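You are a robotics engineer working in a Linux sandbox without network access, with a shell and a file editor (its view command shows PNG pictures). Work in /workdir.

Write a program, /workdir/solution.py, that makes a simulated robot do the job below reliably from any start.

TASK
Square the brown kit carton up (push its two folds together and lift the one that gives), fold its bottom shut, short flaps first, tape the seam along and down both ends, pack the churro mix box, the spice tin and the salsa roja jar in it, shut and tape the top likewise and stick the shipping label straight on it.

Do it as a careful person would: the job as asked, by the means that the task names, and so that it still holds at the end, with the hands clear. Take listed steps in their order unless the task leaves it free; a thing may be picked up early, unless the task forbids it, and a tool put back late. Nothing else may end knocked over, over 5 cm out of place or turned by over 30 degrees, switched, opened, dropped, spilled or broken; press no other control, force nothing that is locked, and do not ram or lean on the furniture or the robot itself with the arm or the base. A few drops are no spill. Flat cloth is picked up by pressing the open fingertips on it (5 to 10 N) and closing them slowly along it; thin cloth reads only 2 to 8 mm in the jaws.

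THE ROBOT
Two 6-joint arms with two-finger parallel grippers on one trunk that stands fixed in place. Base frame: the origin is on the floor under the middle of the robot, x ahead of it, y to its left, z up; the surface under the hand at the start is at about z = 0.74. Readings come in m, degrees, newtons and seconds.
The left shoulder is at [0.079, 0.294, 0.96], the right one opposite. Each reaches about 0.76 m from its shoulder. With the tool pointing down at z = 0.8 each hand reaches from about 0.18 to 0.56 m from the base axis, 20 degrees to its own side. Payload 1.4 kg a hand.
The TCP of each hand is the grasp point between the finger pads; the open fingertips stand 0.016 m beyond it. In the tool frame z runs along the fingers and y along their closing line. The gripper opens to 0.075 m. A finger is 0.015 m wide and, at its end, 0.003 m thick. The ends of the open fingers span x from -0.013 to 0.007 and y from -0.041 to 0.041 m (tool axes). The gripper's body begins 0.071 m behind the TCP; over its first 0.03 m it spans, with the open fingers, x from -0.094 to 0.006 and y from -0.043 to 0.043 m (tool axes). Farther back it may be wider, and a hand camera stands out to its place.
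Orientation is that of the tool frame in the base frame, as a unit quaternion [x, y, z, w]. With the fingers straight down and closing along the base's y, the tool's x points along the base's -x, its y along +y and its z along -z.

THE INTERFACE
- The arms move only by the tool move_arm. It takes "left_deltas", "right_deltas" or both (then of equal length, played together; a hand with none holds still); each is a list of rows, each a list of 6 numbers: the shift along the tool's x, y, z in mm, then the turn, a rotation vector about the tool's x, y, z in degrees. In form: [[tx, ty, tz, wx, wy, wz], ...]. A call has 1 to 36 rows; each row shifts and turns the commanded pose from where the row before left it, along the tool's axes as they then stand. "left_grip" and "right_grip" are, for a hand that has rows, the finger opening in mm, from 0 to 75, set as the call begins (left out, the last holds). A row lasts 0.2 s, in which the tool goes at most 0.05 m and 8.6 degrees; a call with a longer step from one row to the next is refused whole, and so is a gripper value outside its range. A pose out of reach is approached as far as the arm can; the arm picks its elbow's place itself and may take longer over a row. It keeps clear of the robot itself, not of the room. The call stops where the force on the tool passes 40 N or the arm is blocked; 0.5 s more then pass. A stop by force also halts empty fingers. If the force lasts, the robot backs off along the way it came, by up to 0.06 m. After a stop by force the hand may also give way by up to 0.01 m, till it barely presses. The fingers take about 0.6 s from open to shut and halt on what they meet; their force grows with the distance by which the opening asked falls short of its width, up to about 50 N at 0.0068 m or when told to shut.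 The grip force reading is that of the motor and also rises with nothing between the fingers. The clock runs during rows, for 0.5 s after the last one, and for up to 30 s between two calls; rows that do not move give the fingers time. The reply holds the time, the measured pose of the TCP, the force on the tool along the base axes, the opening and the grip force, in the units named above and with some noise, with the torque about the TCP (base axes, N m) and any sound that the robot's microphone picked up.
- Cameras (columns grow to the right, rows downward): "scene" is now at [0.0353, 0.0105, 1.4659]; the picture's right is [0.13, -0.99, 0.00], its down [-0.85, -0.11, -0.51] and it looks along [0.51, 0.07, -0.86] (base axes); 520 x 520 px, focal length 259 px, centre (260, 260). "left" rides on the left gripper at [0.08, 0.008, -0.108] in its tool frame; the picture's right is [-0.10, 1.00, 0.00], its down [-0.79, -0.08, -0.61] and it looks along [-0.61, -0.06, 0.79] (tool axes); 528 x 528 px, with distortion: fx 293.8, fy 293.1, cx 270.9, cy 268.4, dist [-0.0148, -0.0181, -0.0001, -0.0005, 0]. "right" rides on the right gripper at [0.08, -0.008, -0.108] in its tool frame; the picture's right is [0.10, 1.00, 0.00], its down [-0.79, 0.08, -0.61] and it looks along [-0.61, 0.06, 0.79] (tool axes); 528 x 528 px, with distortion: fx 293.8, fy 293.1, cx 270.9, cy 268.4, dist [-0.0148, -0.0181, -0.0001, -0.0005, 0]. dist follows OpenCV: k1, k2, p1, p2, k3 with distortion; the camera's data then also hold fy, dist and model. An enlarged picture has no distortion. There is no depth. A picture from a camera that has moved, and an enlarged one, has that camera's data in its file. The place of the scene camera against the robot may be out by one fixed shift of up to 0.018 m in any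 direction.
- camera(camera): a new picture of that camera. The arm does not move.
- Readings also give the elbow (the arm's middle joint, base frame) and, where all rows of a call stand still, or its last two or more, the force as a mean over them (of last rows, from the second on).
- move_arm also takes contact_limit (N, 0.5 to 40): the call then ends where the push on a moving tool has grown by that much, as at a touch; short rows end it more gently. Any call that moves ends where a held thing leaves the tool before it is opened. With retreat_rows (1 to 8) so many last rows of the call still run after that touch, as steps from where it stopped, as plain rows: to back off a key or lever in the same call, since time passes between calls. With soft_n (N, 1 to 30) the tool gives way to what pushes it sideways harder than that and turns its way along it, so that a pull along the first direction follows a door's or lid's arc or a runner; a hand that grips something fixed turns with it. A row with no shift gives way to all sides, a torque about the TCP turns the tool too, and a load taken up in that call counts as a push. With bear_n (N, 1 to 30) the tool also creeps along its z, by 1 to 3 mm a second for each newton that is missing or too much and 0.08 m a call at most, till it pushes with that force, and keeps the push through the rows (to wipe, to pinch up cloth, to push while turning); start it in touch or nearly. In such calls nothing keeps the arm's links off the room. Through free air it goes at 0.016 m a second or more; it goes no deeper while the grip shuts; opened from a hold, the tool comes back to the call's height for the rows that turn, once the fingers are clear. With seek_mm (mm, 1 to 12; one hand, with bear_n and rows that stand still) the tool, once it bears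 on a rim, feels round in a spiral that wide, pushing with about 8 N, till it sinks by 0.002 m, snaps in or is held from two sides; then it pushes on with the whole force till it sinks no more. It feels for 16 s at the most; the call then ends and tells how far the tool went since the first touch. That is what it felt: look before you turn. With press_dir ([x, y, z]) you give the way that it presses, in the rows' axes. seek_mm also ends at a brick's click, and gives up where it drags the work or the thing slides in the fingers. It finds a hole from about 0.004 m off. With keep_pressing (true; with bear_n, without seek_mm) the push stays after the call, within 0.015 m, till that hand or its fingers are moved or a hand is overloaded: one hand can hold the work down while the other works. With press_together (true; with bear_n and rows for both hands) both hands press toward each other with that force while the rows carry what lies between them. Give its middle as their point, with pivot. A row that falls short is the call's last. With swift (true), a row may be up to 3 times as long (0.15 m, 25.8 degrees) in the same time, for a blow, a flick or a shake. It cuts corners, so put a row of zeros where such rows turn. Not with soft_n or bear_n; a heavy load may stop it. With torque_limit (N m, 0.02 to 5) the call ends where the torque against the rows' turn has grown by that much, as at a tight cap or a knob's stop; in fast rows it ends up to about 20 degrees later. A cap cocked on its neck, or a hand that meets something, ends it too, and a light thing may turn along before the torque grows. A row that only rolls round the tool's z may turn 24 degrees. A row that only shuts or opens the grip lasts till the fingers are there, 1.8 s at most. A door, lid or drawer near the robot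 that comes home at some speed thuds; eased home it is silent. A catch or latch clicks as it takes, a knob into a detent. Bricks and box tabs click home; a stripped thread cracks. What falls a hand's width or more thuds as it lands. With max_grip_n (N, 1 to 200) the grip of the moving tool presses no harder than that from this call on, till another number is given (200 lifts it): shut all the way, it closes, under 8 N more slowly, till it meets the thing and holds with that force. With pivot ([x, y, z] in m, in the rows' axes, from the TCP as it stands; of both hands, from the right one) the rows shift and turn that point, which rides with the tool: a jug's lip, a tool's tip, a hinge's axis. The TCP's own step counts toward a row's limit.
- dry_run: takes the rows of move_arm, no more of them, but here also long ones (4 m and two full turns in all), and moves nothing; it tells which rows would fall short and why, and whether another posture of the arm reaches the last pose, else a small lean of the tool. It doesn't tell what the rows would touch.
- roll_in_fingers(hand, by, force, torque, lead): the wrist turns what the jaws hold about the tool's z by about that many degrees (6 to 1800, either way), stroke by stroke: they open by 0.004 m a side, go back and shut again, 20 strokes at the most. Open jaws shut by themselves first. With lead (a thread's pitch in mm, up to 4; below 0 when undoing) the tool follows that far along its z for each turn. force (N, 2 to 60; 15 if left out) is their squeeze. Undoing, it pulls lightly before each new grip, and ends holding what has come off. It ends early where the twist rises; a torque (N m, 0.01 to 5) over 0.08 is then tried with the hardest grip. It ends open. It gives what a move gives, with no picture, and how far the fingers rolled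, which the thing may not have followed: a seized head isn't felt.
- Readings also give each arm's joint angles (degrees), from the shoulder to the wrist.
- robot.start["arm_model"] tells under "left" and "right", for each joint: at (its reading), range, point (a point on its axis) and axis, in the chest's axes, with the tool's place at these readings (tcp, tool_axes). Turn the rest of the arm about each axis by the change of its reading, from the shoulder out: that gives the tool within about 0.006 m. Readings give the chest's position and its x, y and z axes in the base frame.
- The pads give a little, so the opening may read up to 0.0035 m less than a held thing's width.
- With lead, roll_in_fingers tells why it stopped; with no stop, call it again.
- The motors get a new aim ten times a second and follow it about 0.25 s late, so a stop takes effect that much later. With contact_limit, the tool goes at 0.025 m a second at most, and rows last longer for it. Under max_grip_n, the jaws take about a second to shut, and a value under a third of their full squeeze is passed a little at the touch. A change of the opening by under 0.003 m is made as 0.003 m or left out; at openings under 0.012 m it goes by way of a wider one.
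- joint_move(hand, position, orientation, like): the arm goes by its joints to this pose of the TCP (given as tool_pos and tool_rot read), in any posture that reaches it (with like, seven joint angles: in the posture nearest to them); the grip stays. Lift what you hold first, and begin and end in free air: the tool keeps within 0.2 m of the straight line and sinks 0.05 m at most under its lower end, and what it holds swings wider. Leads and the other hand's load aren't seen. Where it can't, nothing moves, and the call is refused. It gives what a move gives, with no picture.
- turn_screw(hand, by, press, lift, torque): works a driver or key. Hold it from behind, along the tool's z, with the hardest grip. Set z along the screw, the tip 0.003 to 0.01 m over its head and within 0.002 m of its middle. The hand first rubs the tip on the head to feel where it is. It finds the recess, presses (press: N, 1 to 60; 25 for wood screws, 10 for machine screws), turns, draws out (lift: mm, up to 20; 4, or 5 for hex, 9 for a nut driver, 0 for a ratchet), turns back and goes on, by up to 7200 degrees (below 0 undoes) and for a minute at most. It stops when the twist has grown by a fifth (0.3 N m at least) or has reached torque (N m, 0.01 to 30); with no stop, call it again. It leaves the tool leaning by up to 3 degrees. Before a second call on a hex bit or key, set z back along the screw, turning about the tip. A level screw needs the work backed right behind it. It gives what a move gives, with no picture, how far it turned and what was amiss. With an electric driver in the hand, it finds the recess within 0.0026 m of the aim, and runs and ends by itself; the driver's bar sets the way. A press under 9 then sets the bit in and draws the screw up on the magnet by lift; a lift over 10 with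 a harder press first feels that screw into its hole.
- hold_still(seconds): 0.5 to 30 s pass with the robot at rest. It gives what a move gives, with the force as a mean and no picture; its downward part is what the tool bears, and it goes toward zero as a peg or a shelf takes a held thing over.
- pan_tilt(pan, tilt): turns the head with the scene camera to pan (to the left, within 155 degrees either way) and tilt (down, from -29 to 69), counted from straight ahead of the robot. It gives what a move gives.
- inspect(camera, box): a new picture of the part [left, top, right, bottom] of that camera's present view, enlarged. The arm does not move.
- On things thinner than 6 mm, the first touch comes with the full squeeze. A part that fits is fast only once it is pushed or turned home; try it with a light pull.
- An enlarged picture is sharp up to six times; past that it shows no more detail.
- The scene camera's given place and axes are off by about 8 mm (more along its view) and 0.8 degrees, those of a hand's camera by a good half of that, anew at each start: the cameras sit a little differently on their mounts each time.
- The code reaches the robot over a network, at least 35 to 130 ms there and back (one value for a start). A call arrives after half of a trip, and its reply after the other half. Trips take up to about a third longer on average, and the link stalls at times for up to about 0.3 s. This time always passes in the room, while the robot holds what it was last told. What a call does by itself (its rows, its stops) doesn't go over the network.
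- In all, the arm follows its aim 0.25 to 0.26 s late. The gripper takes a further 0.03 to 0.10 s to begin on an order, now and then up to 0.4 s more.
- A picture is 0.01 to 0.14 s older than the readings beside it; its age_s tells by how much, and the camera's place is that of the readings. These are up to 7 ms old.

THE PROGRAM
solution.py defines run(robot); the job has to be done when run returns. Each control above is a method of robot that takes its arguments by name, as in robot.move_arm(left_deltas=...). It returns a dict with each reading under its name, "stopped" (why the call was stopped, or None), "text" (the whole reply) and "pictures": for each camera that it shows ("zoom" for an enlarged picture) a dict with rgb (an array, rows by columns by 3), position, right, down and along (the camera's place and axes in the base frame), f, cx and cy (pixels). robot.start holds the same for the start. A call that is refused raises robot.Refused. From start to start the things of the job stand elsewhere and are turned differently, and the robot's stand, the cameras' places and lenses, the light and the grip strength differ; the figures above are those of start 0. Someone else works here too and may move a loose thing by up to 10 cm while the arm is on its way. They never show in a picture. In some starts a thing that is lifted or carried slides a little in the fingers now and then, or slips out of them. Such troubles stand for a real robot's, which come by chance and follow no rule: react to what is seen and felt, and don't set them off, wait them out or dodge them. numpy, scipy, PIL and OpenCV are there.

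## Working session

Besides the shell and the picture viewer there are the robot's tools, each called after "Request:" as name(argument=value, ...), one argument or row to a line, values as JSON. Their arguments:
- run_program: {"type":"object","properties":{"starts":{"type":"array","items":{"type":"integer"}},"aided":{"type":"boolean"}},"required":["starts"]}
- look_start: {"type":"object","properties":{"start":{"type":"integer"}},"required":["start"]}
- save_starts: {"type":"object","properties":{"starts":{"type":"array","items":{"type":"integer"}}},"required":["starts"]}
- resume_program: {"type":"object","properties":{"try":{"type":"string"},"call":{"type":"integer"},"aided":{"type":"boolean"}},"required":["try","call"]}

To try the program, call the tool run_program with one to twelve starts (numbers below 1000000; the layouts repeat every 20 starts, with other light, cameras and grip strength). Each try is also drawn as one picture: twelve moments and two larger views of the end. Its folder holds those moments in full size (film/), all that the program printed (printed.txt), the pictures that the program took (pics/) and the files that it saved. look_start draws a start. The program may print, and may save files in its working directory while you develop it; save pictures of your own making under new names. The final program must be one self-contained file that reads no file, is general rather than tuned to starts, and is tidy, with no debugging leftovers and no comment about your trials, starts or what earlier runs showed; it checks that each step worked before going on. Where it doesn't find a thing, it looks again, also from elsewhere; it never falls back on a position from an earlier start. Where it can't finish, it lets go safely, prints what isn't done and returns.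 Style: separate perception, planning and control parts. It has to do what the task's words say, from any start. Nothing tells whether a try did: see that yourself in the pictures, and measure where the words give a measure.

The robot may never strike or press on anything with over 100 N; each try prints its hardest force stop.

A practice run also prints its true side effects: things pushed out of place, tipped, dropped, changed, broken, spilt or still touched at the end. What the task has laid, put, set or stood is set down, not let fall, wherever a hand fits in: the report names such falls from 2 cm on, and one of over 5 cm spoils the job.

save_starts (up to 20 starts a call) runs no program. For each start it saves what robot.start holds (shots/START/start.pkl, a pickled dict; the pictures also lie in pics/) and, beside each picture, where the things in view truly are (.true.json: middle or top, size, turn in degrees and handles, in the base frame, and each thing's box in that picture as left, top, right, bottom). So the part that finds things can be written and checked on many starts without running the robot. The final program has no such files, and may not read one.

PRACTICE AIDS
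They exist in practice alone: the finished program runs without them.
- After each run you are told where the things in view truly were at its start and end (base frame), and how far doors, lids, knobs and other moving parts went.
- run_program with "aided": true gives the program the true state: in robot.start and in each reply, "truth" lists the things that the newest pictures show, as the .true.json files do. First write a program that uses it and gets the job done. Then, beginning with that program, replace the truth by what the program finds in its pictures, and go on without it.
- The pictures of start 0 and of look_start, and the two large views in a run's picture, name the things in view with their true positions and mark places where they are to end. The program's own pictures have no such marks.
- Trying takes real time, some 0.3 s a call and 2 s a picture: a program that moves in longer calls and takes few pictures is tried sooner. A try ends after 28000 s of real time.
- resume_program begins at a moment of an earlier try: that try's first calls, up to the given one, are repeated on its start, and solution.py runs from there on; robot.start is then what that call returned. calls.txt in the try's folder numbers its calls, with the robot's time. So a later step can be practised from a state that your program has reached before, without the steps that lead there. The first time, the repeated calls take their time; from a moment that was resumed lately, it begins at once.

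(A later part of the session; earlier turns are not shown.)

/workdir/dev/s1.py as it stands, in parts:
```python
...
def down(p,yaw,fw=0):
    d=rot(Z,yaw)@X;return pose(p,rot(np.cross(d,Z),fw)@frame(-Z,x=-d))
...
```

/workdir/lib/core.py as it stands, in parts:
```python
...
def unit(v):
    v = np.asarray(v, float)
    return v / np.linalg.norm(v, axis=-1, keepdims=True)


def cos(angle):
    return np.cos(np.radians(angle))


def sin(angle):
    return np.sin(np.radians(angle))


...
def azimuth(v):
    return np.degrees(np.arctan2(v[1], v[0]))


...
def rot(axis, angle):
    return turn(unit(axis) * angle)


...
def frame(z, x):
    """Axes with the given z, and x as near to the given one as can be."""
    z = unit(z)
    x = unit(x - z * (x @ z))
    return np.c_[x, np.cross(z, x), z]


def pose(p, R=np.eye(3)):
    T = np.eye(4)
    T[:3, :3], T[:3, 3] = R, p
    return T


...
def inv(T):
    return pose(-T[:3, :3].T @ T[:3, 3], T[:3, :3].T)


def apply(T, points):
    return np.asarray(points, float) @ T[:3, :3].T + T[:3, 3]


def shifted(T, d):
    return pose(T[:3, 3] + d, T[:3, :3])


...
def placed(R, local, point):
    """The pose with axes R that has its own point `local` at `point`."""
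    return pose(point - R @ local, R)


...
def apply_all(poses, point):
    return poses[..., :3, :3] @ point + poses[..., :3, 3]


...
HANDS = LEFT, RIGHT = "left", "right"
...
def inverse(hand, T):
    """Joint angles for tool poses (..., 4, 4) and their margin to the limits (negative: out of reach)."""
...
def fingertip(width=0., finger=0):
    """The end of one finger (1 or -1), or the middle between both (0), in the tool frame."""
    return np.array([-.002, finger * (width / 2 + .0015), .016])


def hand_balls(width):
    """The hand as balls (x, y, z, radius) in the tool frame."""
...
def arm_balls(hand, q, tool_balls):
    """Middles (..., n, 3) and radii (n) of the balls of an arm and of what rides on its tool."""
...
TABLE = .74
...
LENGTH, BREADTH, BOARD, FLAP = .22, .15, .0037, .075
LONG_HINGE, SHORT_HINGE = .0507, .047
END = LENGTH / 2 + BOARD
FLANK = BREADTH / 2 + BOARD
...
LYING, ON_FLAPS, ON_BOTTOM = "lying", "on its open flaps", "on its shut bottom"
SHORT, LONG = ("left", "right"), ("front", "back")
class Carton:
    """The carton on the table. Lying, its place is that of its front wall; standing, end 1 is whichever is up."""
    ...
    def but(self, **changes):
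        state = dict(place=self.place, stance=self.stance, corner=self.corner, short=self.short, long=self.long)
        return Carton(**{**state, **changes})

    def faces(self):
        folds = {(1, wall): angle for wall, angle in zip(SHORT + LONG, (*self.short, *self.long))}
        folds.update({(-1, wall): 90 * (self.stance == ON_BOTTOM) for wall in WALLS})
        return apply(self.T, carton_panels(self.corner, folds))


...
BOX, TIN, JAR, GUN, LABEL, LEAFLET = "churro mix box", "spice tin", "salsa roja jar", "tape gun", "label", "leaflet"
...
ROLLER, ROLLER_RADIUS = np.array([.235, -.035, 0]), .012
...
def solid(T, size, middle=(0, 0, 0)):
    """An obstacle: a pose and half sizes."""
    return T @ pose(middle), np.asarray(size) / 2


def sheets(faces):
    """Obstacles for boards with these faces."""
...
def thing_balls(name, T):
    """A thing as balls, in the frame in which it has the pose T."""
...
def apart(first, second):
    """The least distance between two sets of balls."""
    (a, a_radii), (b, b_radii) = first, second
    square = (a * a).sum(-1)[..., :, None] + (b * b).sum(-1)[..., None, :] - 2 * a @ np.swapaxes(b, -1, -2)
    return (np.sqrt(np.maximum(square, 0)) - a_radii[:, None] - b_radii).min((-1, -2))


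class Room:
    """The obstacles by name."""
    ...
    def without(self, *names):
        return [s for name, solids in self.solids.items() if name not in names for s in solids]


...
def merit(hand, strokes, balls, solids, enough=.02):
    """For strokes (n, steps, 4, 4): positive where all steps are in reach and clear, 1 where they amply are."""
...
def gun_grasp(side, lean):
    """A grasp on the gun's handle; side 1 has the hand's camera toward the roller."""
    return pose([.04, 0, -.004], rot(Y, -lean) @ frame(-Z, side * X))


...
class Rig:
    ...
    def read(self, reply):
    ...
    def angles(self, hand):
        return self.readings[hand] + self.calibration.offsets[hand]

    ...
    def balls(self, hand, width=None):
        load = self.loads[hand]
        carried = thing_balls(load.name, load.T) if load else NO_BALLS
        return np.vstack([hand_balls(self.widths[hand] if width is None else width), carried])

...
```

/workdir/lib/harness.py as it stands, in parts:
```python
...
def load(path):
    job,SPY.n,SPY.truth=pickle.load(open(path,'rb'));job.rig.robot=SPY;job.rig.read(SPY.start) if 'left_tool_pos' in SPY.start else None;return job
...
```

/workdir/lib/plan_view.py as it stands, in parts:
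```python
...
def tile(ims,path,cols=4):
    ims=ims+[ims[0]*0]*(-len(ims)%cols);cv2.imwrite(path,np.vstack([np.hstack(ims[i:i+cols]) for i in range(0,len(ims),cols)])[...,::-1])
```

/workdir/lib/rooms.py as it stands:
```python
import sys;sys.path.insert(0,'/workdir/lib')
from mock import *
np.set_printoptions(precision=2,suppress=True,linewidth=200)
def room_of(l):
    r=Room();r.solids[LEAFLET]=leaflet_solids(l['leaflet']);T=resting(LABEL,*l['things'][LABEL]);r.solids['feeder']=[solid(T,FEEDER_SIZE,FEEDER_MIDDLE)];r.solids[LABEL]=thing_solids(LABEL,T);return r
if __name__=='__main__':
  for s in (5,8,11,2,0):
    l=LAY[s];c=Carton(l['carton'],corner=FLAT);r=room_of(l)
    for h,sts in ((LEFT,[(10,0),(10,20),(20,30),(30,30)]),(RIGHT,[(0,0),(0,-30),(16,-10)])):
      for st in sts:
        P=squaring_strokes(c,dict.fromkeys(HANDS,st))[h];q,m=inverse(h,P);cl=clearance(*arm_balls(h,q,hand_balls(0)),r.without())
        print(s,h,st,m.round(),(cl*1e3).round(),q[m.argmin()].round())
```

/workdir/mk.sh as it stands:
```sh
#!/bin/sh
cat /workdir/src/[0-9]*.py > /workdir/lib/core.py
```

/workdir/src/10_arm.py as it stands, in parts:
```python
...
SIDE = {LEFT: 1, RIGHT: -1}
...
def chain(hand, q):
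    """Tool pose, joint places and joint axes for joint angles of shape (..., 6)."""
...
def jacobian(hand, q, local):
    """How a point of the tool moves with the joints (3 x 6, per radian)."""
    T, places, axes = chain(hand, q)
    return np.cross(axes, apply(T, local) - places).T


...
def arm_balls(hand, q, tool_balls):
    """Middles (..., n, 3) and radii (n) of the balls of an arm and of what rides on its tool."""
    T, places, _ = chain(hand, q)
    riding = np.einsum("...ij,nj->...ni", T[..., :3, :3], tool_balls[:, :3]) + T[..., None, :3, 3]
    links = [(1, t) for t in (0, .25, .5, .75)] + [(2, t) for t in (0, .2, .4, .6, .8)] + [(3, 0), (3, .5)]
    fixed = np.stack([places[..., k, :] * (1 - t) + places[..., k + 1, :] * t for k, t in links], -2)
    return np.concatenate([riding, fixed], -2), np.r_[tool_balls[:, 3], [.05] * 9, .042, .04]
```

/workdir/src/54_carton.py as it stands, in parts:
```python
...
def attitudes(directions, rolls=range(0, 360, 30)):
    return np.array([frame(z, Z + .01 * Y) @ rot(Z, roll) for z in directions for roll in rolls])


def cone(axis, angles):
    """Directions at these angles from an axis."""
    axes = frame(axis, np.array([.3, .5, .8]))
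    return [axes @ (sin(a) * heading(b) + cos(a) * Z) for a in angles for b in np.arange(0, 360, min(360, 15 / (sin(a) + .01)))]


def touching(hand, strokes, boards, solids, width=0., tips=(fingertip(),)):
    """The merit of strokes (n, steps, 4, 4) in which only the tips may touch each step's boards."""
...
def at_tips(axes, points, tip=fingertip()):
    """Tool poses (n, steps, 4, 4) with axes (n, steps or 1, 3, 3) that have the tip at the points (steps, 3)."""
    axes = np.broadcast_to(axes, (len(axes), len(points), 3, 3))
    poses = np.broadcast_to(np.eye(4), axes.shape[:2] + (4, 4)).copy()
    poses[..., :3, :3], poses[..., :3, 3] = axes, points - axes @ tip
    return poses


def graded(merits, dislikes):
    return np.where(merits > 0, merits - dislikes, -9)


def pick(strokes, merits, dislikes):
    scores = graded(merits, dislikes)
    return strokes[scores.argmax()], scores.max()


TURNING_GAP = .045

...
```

View /tmp/z.png

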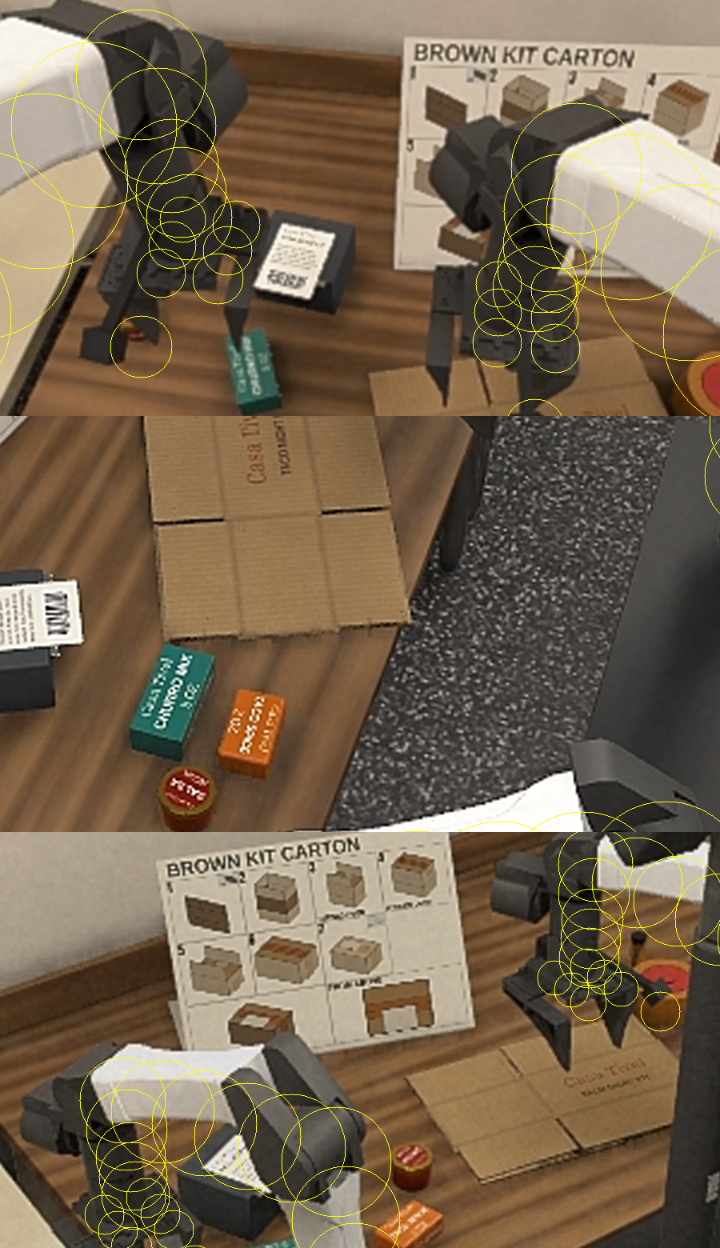

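```bash
cd /workdir && python - <<'E'
import re
p='src/10_arm.py';s=open(p).read()
s=s.replace('''    T, places, _ = chain(hand, q)
    riding''','''    T, places, axes = chain(hand, q)
    riding''')
s=s.replace('''    return np.concatenate([riding, fixed], -2), np.r_[tool_balls[:, 3], [.05] * 9, .042, .04]''','''    motor = np.stack([places[..., 4, :] + SIDE[hand] * out * axes[..., 4, :] for out in (.04, .072)], -2)
    return np.concatenate([riding, fixed, motor], -2), np.r_[tool_balls[:, 3], [.05] * 9, .042, .04, .038, .038]''')
open(p,'w').write(s)
E
./mk.sh; python - <<'E'
import sys;sys.path.insert(0,'/workdir/lib')
from harness import *
job,n,truth=pickle.load(open('/workdir/runs/021_start2/ck_turned.pkl','rb'))
for k,t in truth.items():
    if 'kit' in k and ('left' in k or k=='brown kit carton') or 'gun' in k: print(t)
print(list(truth))
E
cat lib/mock.py | head -70; cat dry.py
```

```text
{'name': 'brown kit carton', 'centre': [0.362, -0.097, 0.866], 'size': [0.22, 0.101, 0.004], 'yaw': -97.0, 'tilt': 90, 'foot_top_z': [0.816, 0.917]}
{'name': 'brown kit carton left bottom flap', 'centre': [0.453, 0.014, 0.951], 'handles': [[0.477, 0.014, 0.981]], 'moves': 'turns', 'axis': [1.0, 0.0, 0.0], 'pivot': [0.453, 0.014, 0.913], 'now': 0.0, 'shut_open': [90.0, 0.0]}
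{'name': 'brown kit carton left wall', 'centre': [0.453, 0.014, 0.866], 'moves': 'turns', 'axis': [0.0, 0.0, 1.0], 'pivot': [0.528, 0.012, 0.866], 'now': 97.2, 'shut_open': [90.0, 0.0]}
{'name': 'brown kit carton left top flap', 'centre': [0.453, 0.013, 0.782], 'handles': [[0.453, 0.012, 0.752]], 'moves': 'turns', 'axis': [-1.0, 0.0, 0.0], 'pivot': [0.453, 0.014, 0.82], 'now': 1.3, 'shut_open': [90.0, 0.0]}
{'name': 'red tape gun', 'centre': [0.529, -0.591, 0.769], 'size': [0.307, 0.125, 0.058], 'yaw': 10.0, 'tilt': 0, 'foot_top_z': [0.74, 0.798], 'handles': [[0.44, -0.624, 0.769]]}
['brown kit carton', 'churro mix box', 'brown kit carton inside', 'spice tin', 'salsa roja jar', 'shipping label', 'brown kit carton left bottom flap', 'brown kit carton front bottom flap', 'brown kit carton left wall', 'brown kit carton back bottom flap', 'brown kit carton back wall', 'brown kit carton left top flap', 'brown kit carton front top flap', 'folded teal t-shirt', 'red tape gun', 'label feeder', 'brown kit carton back top flap', 'brown kit carton right bottom flap', 'brown kit carton right wall', 'brown kit carton right top flap']
"""kinematic stand-in for dry runs; the carton is drawn where the program believes it to be"""
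from core import *
import pickle,time,copy
LAY=pickle.load(open('/workdir/dev/layouts.pkl','rb'))
COLS={BOX:(30,120,110),TIN:(235,115,35),JAR:(150,35,25),LABEL:(245,240,232)}
class Mock:
    class Refused(Exception): pass
    def __init__(s,lay):
        s.l=lay;st=lay['start'];s.t=0;s.cpu=time.process_time();s.job=None;s.pics=0;s.frames=[];s.worst=[]
        s.T={h:pose(st[h+'_tool_pos'],Rotation.from_quat(st[h+'_tool_rot']).as_matrix()) for h in HANDS};s.w={h:OPEN for h in HANDS}
        s.th={n:resting(n,*p) for n,p in lay['things'].items()};s.held={h:None for h in HANDS}
        s.cam=pose([.035,.01,1.466],frame(heading(-15)*cos(57)-Z*sin(57),heading(-105)));s.compute=0
        s.start=dict(s.reply(),pictures={'scene':s.shot(s.cam,259)});s.start['head pan, tilt']=[0,0]
    def tick(s):
        d=time.process_time()-s.cpu;s.t+=d+.1;s.compute+=d
    def reply(s):
        r=dict(stopped=None,clock=s.t,text='')
        for h in HANDS:
            q=inverse(h,s.T[h])[0];q=np.clip(q,*LIMITS.T);T=forward(h,q)
            r[h+'_tool_pos']=T[:3,3];r[h+'_tool_rot']=Rotation.from_matrix(T[:3,:3]).as_quat();r[h+'_joint angles']=np.insert(q,2,0);r[h+'_gripper_width']=s.w[h];r[h+'_contact_force']=[0,0,0];r[h+'_moment']=[0,0,0];r[h+'_grasp_force']=0
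        s.cpu=time.process_time();return r
    def real(s,h):
        q=np.clip(inverse(h,s.T[h])[0],*LIMITS.T)
        if s.held[h]: q=q-give(h,q,apply(s.held[h][1],ROLL*(s.held[h][0]==GUN)),WEIGHTS[s.held[h][0]]*Z)
        return forward(h,q)
    def move_arm(s,**k):
        s.tick();n=0;f=3 if k.get('swift') else 1
        for h in HANDS:
            rows=k.get(h+'_deltas')
            if h+'_grip' in k:
                assert rows and 0<=k[h+'_grip']<=75;w=k[h+'_grip']/1000
                if s.held[h] and w>s.w[h]:
                    nme=s.held[h][0];s.held[h]=None
                if not s.held[h]:
                    s.w[h]=w
                    for nme,T in s.th.items():
                        if w<.001 and np.linalg.norm(T[:3,3]-s.T[h][:3,3])<(.07 if nme==LABEL else .05 if nme==GUN else .03): s.held[h]=(nme,inv(s.T[h])@T);s.w[h]=0 if nme==LABEL else gripped_width(nme)
            if rows is None: continue
            assert 1<=len(rows)<=36 and n in (0,len(rows));n=len(rows)
            for r in np.array(rows):
                if np.linalg.norm(r[:3])>50*f or np.linalg.norm(r[3:])>8.6*f: raise s.Refused(f'row too long {r}')
                s.T[h]=s.T[h]@pose(r[:3]/1000,turn(r[3:]))
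                m=inverse(h,s.T[h])[1]
                if m<-.5: s.worst.append((round(s.t),h,round(float(m))))
            if s.held[h]: s.th[s.held[h][0]]=s.real(h)@s.held[h][1]
        s.t+=.5+.2*n;return s.reply()
    def hold_still(s,seconds): s.tick();assert .5<=seconds<=30;s.t+=seconds;return s.reply()
    def pan_tilt(s,**k): s.tick();s.t+=1;return s.reply()
    def camera(s,camera):
        s.tick();T=s.cam if camera=='scene' else s.T[camera]@pose(EYE,frame([-.61,0,.79],Y))
        r=dict(pictures={camera:s.shot(T,259 if camera=='scene' else 293)});s.cpu=time.process_time();return r
    def inspect(s,camera,box):
        s.tick();assert camera=='scene';l,t,r,b=box;assert 0<=l<r<=520 and 0<=t<b<=520,box
        d=s.cam[:3,:3]@[((l+r)/2-260)/259,((t+b)/2-260)/259,1];f=259*520/max(r-l,b-t)*np.linalg.norm(d)**1.5
        r=dict(pictures={'zoom':s.shot(pose(s.cam[:3,3],frame(d,s.cam[:3,0])),f)});s.cpu=time.process_time();return r
    def shot(s,T,f):
        s.pics+=1;im=np.full((520,520,3),90,np.uint8);items=[]
        def pr(P): p=(np.asarray(P,float)-T[:3,3])@T[:3,:3];return p[...,:2]/np.maximum(p[...,2:],.02)*f+259.5,p[...,2]
        def face(F,col,bias=0):
            uv,z=pr(F)
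            if z.min()>.02:
                n=unit(np.cross(F[1]-F[0],F[3]-F[0]));k=.62+.38*abs(n@unit([.25,.15,1]))
                items.append((np.linalg.norm(F.mean(0)-T[:3,3])+bias,uv,tuple(float(c*k) for c in col)))
        fr,a,b=s.l['table']
        for x in np.arange(0,.7,.1):
            for y in np.linspace(b,a,13)[:-1]:
                w=(a-b)/12;face(np.array([(fr+x,y,TABLE),(fr+x+.102,y,TABLE),(fr+x+.102,y+w+.002,TABLE),(fr+x,y+w+.002,TABLE)]),(135,95,63),9)
        P=planar(*s.l['leaflet'],TABLE)@pose([0,0,0],rot(X,-25));face(apply(P,[(-.2,0,0),(.2,0,0),(.2,0,.3),(-.2,0,.3)]),(255,250,240),5)
        F=s.job.belief() if s.job and hasattr(s.job,'belief') and s.job.belief() is not None else flat_carton_faces(s.l['carton'])
        for c in F: face(c,(185,148,98))
import os;os.environ['OMP_NUM_THREADS']=os.environ['OPENBLAS_NUM_THREADS']='1'
import sys;sys.path.insert(0,'/workdir/lib');sys.path.insert(0,'/workdir')
import harness as H,traceback,cv2
cv2.setNumThreads(1)
from mock import *
import solution
H.DRY=True
for s in map(int,sys.argv[1:]):
    d=f'/tmp/dry/start{s}';os.system(f'rm -rf {d}');os.makedirs(d);os.chdir(d)
    m=Mock(LAY[s]);H.SPY=H.Spy(m);print('==',s)
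    try: solution.body(H.SPY)
    except Exception: traceback.print_exc(limit=-3,file=sys.stdout)
    print('== time',round(m.t),'cpu',round(m.compute),'pics',m.pics,'beyond',m.worst[:6],flush=True)
```

```bash
cd /workdir && python - <<'E'
p='src/54_carton.py';s=open(p).read()
i=s.index('TURNING_GAP = .045')
s=s[:i]+'''def pick_pair(strokes, scores, balls):
    """The best stroke of each hand among those in which the two arms keep apart."""
    best = {hand: [k for k in np.argsort(-scores[hand])[:16] if scores[hand][k] > -9] for hand in HANDS}
    if not all(best.values()):
        return None, -9
    (left, radii), right = (arm_balls(hand, inverse(hand, strokes[hand][best[hand]])[0], balls[hand]) for hand in HANDS)
    room = np.array([apart((middles, radii), right).min(-1) for middles in left])
    joint = graded(np.minimum(room / .015, 1), 1 - (scores[LEFT][best[LEFT], None] + scores[RIGHT][best[RIGHT]]) / 2)
    chosen = np.unravel_index(joint.argmax(), joint.shape)
    return {hand: strokes[hand][best[hand][k]] for hand, k in zip(HANDS, chosen)}, joint.max()


TURNING_GAP = .06


def turning_path(start, goal, angle):
    """Poses of the carton as it is lifted, rolled about its length and set down."""
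    path = [start.T]
    height = TABLE + .165 if angle else start.T[2, 3] + .025
    for t in np.linspace(0, 1, 2 + max(1, abs(angle) // 30)):
        place = start.place + (goal.place - start.place) * t
        middle = start.T[:3, 3] + (goal.T[:3, 3] - start.T[:3, 3]) * t
        R = rot(Z, place[2] - start.place[2]) @ start.T[:3, :3] @ rot(X, angle * t)
        path.append(pose([*middle[:2], height], R))
    return np.array(path + [pose(goal.T[:3, 3], path[-1][:3, :3])])


def plan_turning(path, solids, loose=False):
    """The left hand's two fingertips turn the carton and keep a loose one square; the right hand's one is its pivot."""
    ends = {hand: apply_all(path, -SIDE[hand] * END * X) for hand in HANDS}
    styles = np.array([(skew, roll) for skew in (-45, -30, -15, 0, 15, 30) for roll in range(0, 360, 15)
                       if abs(sin(roll)) > .7 or not loose])
    grips = np.array([rot(X, roll) @ frame(X, Z) @ rot(Y, skew) for skew, roll in styles])
    left = at_tips(path[:, :3, :3] @ grips[:, None], ends[LEFT])
    yaws = np.array([rot(Z, azimuth(T[:3, 0])) for T in path])
    axes = attitudes(cone(-X, (15, 30, 45, 58)))
    right = at_tips(yaws @ axes[:, None], ends[RIGHT])
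    boards = [[solid(T, [2 * END, .25, 2 * FLANK])] for T in path]
    tips = [fingertip(TURNING_GAP, f) for f in (-1, 1)]
    dislikes = np.abs(styles[:, 0]) / 200 + loose * (1 - np.abs(sin(styles[:, 1])))
    found = {LEFT: pick(left, touching(LEFT, left, boards, solids, TURNING_GAP, tips), dislikes),
             RIGHT: pick(right, touching(RIGHT, right, boards, solids), .6 * (1 + axes[:, 0, 2]))}
    return {hand: poses for hand, (poses, _) in found.items()}, min(score for _, score in found.values())


def on_flap(carton, wall, angle, radius, along=0.):
    """A point on the outside of an upper flap that is folded in by the angle, and the way to push it."""
    out = {"left": -X, "right": X, "front": Y, "back": -Y}[wall]
    hinge = out * LENGTH / 2 + (SHORT_HINGE - LONG_HINGE) * Z if wall in SHORT else out * BREADTH / 2
    normal = out * cos(angle) + Z * sin(angle)
    point = hinge + radius * (Z * cos(angle) - out * sin(angle)) + BOARD * normal + along * (Y if wall in SHORT else X)
    return apply(carton.lid, point), -carton.lid[:3, :3] @ normal


FOLDING_RADIUS = .055


def plan_folding(carton, walls, angles, solids):
    """Each hand's fingertip takes one of two opposite flaps through the angles."""
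    strokes, scores, pushes = {}, {}, {}
    kind = "short" if walls[0] in SHORT else "long"
    boards = [sheets(carton.but(**{kind: max(angle, 0)}).faces()) for angle in angles]
    for hand, wall in zip(HANDS, walls):
        points, pushes[hand] = map(np.array, zip(*(on_flap(carton, wall, angle, FOLDING_RADIUS) for angle in angles)))
        inward = on_flap(carton, wall, 0, 0)[1]
        wanted = unit(.5 * inward + .5 * SIDE[hand] * carton.lid[:3, 0] * (kind == "long") - Z)
        axes = attitudes(cone(wanted, (0, 15, 30)), range(0, 360, 20))
        follow = np.array([[rot(np.cross(Z, inward), share * angle) for angle in angles] for share in (0, .15)])
        strokes[hand] = at_tips((follow[:, None] @ axes[:, None]).reshape(-1, len(angles), 3, 3), points)
        scores[hand] = graded(touching(hand, strokes[hand], boards, solids), 1 - strokes[hand][:, 2, :3, 2] @ wanted)
    poses, score = pick_pair(strokes, scores, dict.fromkeys(HANDS, hand_balls(0)))
    return poses, pushes, score


def gun_pose(roller, way, elevation):
    """The upright gun with its roller at a point; at elevation 0 the handle leads along the way."""
    u = -(way * cos(elevation) + Z * sin(elevation))
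    v = Z * cos(elevation) - way * sin(elevation)
    return placed(np.c_[u, v, np.cross(u, v)], ROLLER, roller)


def on_seam(carton, along, elevation, off=0.):
    """The gun with its roller on the tape's way, counted from the middle toward the left end, and the way to press."""
    bend = np.pi / 2 * ROLLER_RADIUS
    past = abs(along) - END
    angle = 90 * np.clip(past / bend, 0, 1)
    normal = -np.sign(along) * sin(angle) * X + cos(angle) * Z
    touch = np.array([-np.clip(along, -END, END), 0, BOARD - max(past - bend, 0)])
    roller = apply(carton.lid, touch + (ROLLER_RADIUS + off) * normal)
    return gun_pose(roller, -carton.lid[:3, 0], elevation), -carton.lid[:3, :3] @ normal


def plan_holding(carton, along, across, width, gun_arm, solids):
    """The left hand's fingertips pressed on the shut flaps, clear of the balls that the gun's arm passes through."""
    if width:
        axes = np.array([rot(Z, yaw) @ rot(Y, -lean) @ frame(-Z, side * X)
                         for yaw in (-20, 0, 20) for lean in range(0, 56, 11) for side in (-1, 1)])
    else:
        axes = attitudes(cone(-Z, (0, 15, 30, 45)))
    point = apply(carton.lid, [along, across, BOARD])
    strokes = at_tips(carton.lid[:3, :3] @ axes[:, None], np.array([point + .06 * Z, point]))
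    tips = [fingertip(width, f) for f in (-1, 1)]
    merits = touching(LEFT, strokes, [[], sheets(carton.but(short=90, long=90).faces())], solids, width, tips)
    keep = merits > 0
    own = arm_balls(LEFT, inverse(LEFT, strokes[keep])[0], hand_balls(width))
    merits[keep] = np.minimum(merits[keep], apart(own, gun_arm).min(-1, initial=1) / .025)
    return pick(strokes, merits, .8 * (1 + axes[:, 2, 2]))
'''
open(p,'w').write(s)
E
./mk.sh; cat > /tmp/s.py <<'E'
import sys;sys.path.insert(0,'/workdir/lib')
from rooms import *
S=Room().without()
W=END+.019+.045
def arm(G,P):
    B=np.vstack([hand_balls(.022),thing_balls(GUN,inv(G))]);m,r=arm_balls(RIGHT,inverse(RIGHT,P)[0],B);return m.reshape(-1,3),np.tile(r,len(P))
for stance in (ON_FLAPS,ON_BOTTOM):
  print(stance,'(tape,hold1,hold2,turn,short,long)')
  for yaw in (-90,-75,-60,-45):
    for x in (.38,.44,.50):
      row=[]
      for y in (-.2,-.13,-.06,.01):
        c=Carton((x,y,yaw),stance);best=(-9,)
        for lean in (0,10,20,30):
            G=gun_grasp(1,lean);P=np.array([on_seam(c,a,e)[0]@G for a,e in ((-W,100),(-END,95),(0,90),(.05,60),(END,30),(W,30),(W,60))])
            m=merit(RIGHT,P[None],hand_balls(.022),S)[0]
            if m>best[0]: best=m,lean,P,G
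        m,lean,P,G=best
        if m<=0: row.append('   -'+' '*20);continue
        h1=plan_holding(c,-.07,0,.04,arm(G,P[:3]),S)[1];h2=max(plan_holding(c,a,.058,0,arm(G,P[2:]),S)[1] for a in (-.04,.04))
        t=plan_turning(np.array([c.T,shifted(c.T,.04*Z)]),S,stance==ON_FLAPS)[1]
        f=plan_folding(c,SHORT,(-20,20,55,90,130),S)[2];g=max(plan_folding(c.but(short=90),w,(-20,20,55,90),S)[2] for w in (LONG,LONG[::-1]))
        row.append('%2d:'%lean+' '.join('%2d'%(10*v) if v>-9 else ' x' for v in (m,h1,h2,t,f,g))+'    ')
      print(yaw,x,'|'.join(row))
E
time python /tmp/s.py
```

```text
on its open flaps (tape,hold1,hold2,turn,short,long)
-90 0.38  0:10  8  x  9  3  2    | 0:10  8  x  9  3  3    | 0: 8  9  x  9  3  4    |   -                    
-90 0.44  0:10  7  x  9  2  x    | 0:10  8  x  9  3  3    | 0: 6  8  x  9  3  x    |   -                    
-90 0.5  0:10  3  x  9  1  x    | 0:10  7  x  9  2  x    |   -                    |   -                    
-75 0.38 30: 3  8  x  8  3  4    |   -                    |   -                    |   -                    
-75 0.44  0:10  7  x  8  3  x    | 0:10  8  x  8  3  x    | 0: 8  9  x  9  3  4    | 0: 6  9  x  9  3  4    
-75 0.5  0:10  7  x  8  1  x    | 0:10  7  x  8  3  x    | 0:10  8  x  9  3  x    |   -                    
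-60 0.38    -                    |   -                    |   -                    |   -                    
-60 0.44  0:10  7  x  4  1  4    | 0: 1  8  x  8  3  5    |   -                    |   -                    
-60 0.5  0:10  7  x  4  0  x    | 0:10  8  x  8  1  3    | 0:10  8  x  8  3  5    | 0: 8  9  x  8  2  5    
-45 0.38    -                    |   -                    |   -                    |   -                    
-45 0.44  0: 7  7  5  0  0  6    |   -                    |   -                    |   -                    
-45 0.5  0:10  7  x  x  x  6    | 0:10  8  0  2  x  6    | 0: 9  8 -2  4  x  6    | 0: 3  8  x  4  x  6    
on its shut bottom (tape,hold1,hold2,turn,short,long)
-90 0.38 10: 6  8  x  9  3  3    |10: 4  9  x  6  3  4    | 0: 0  9  x  5  3  5    |   -                    
-90 0.44  0:10  8  x  7  2  3    |10: 9  8  x  6  3  4    | 0: 9  9  x  6  3  4    |   -                    
-90 0.5  0:10  7  x  9  2  x    | 0:10  8  x  8  2  x    |   -                    |   -                    
-75 0.38 30: 4  8  x  7  3  4    |30: 1  8  x  6  3  5    |   -                    |   -                    
-75 0.44  0:10  8  x  8  3  x    | 0:10  9  x  8  3  4    |20: 9  9  x  7  3  5    | 0: 5  9  x  4  3  5    
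-75 0.5  0:10  7  x  8  1  x    | 0:10  8  x  8  3  x    | 0:10  9  x  6  3  x    |   -                    
-60 0.38    -                    |   -                    |   -                    |   -                    
-60 0.44 10: 3  8 -1  6  3  5    | 0: 2  8 -2  2  3  5    |   -                    |   -                    
-60 0.5 10:10  7  x  4  1  x    | 0:10  8  x  7  3  5    | 0:10  8  x  7  3  5    | 0: 8  9  x  8  3  5    
-45 0.38    -                    |   -                    |   -                    |   -                    
-45 0.44    -                    |   -                    |   -                    |   -                    
-45 0.5 20:10  7  5  x  x  6    |10:10  8  5  1  x  6    | 0: 7  8  3  1  x  7    | 0: 3  8  0  1  x  7    
real	0m32.765s
user	0m32.010s
sys	0m0.888s
```

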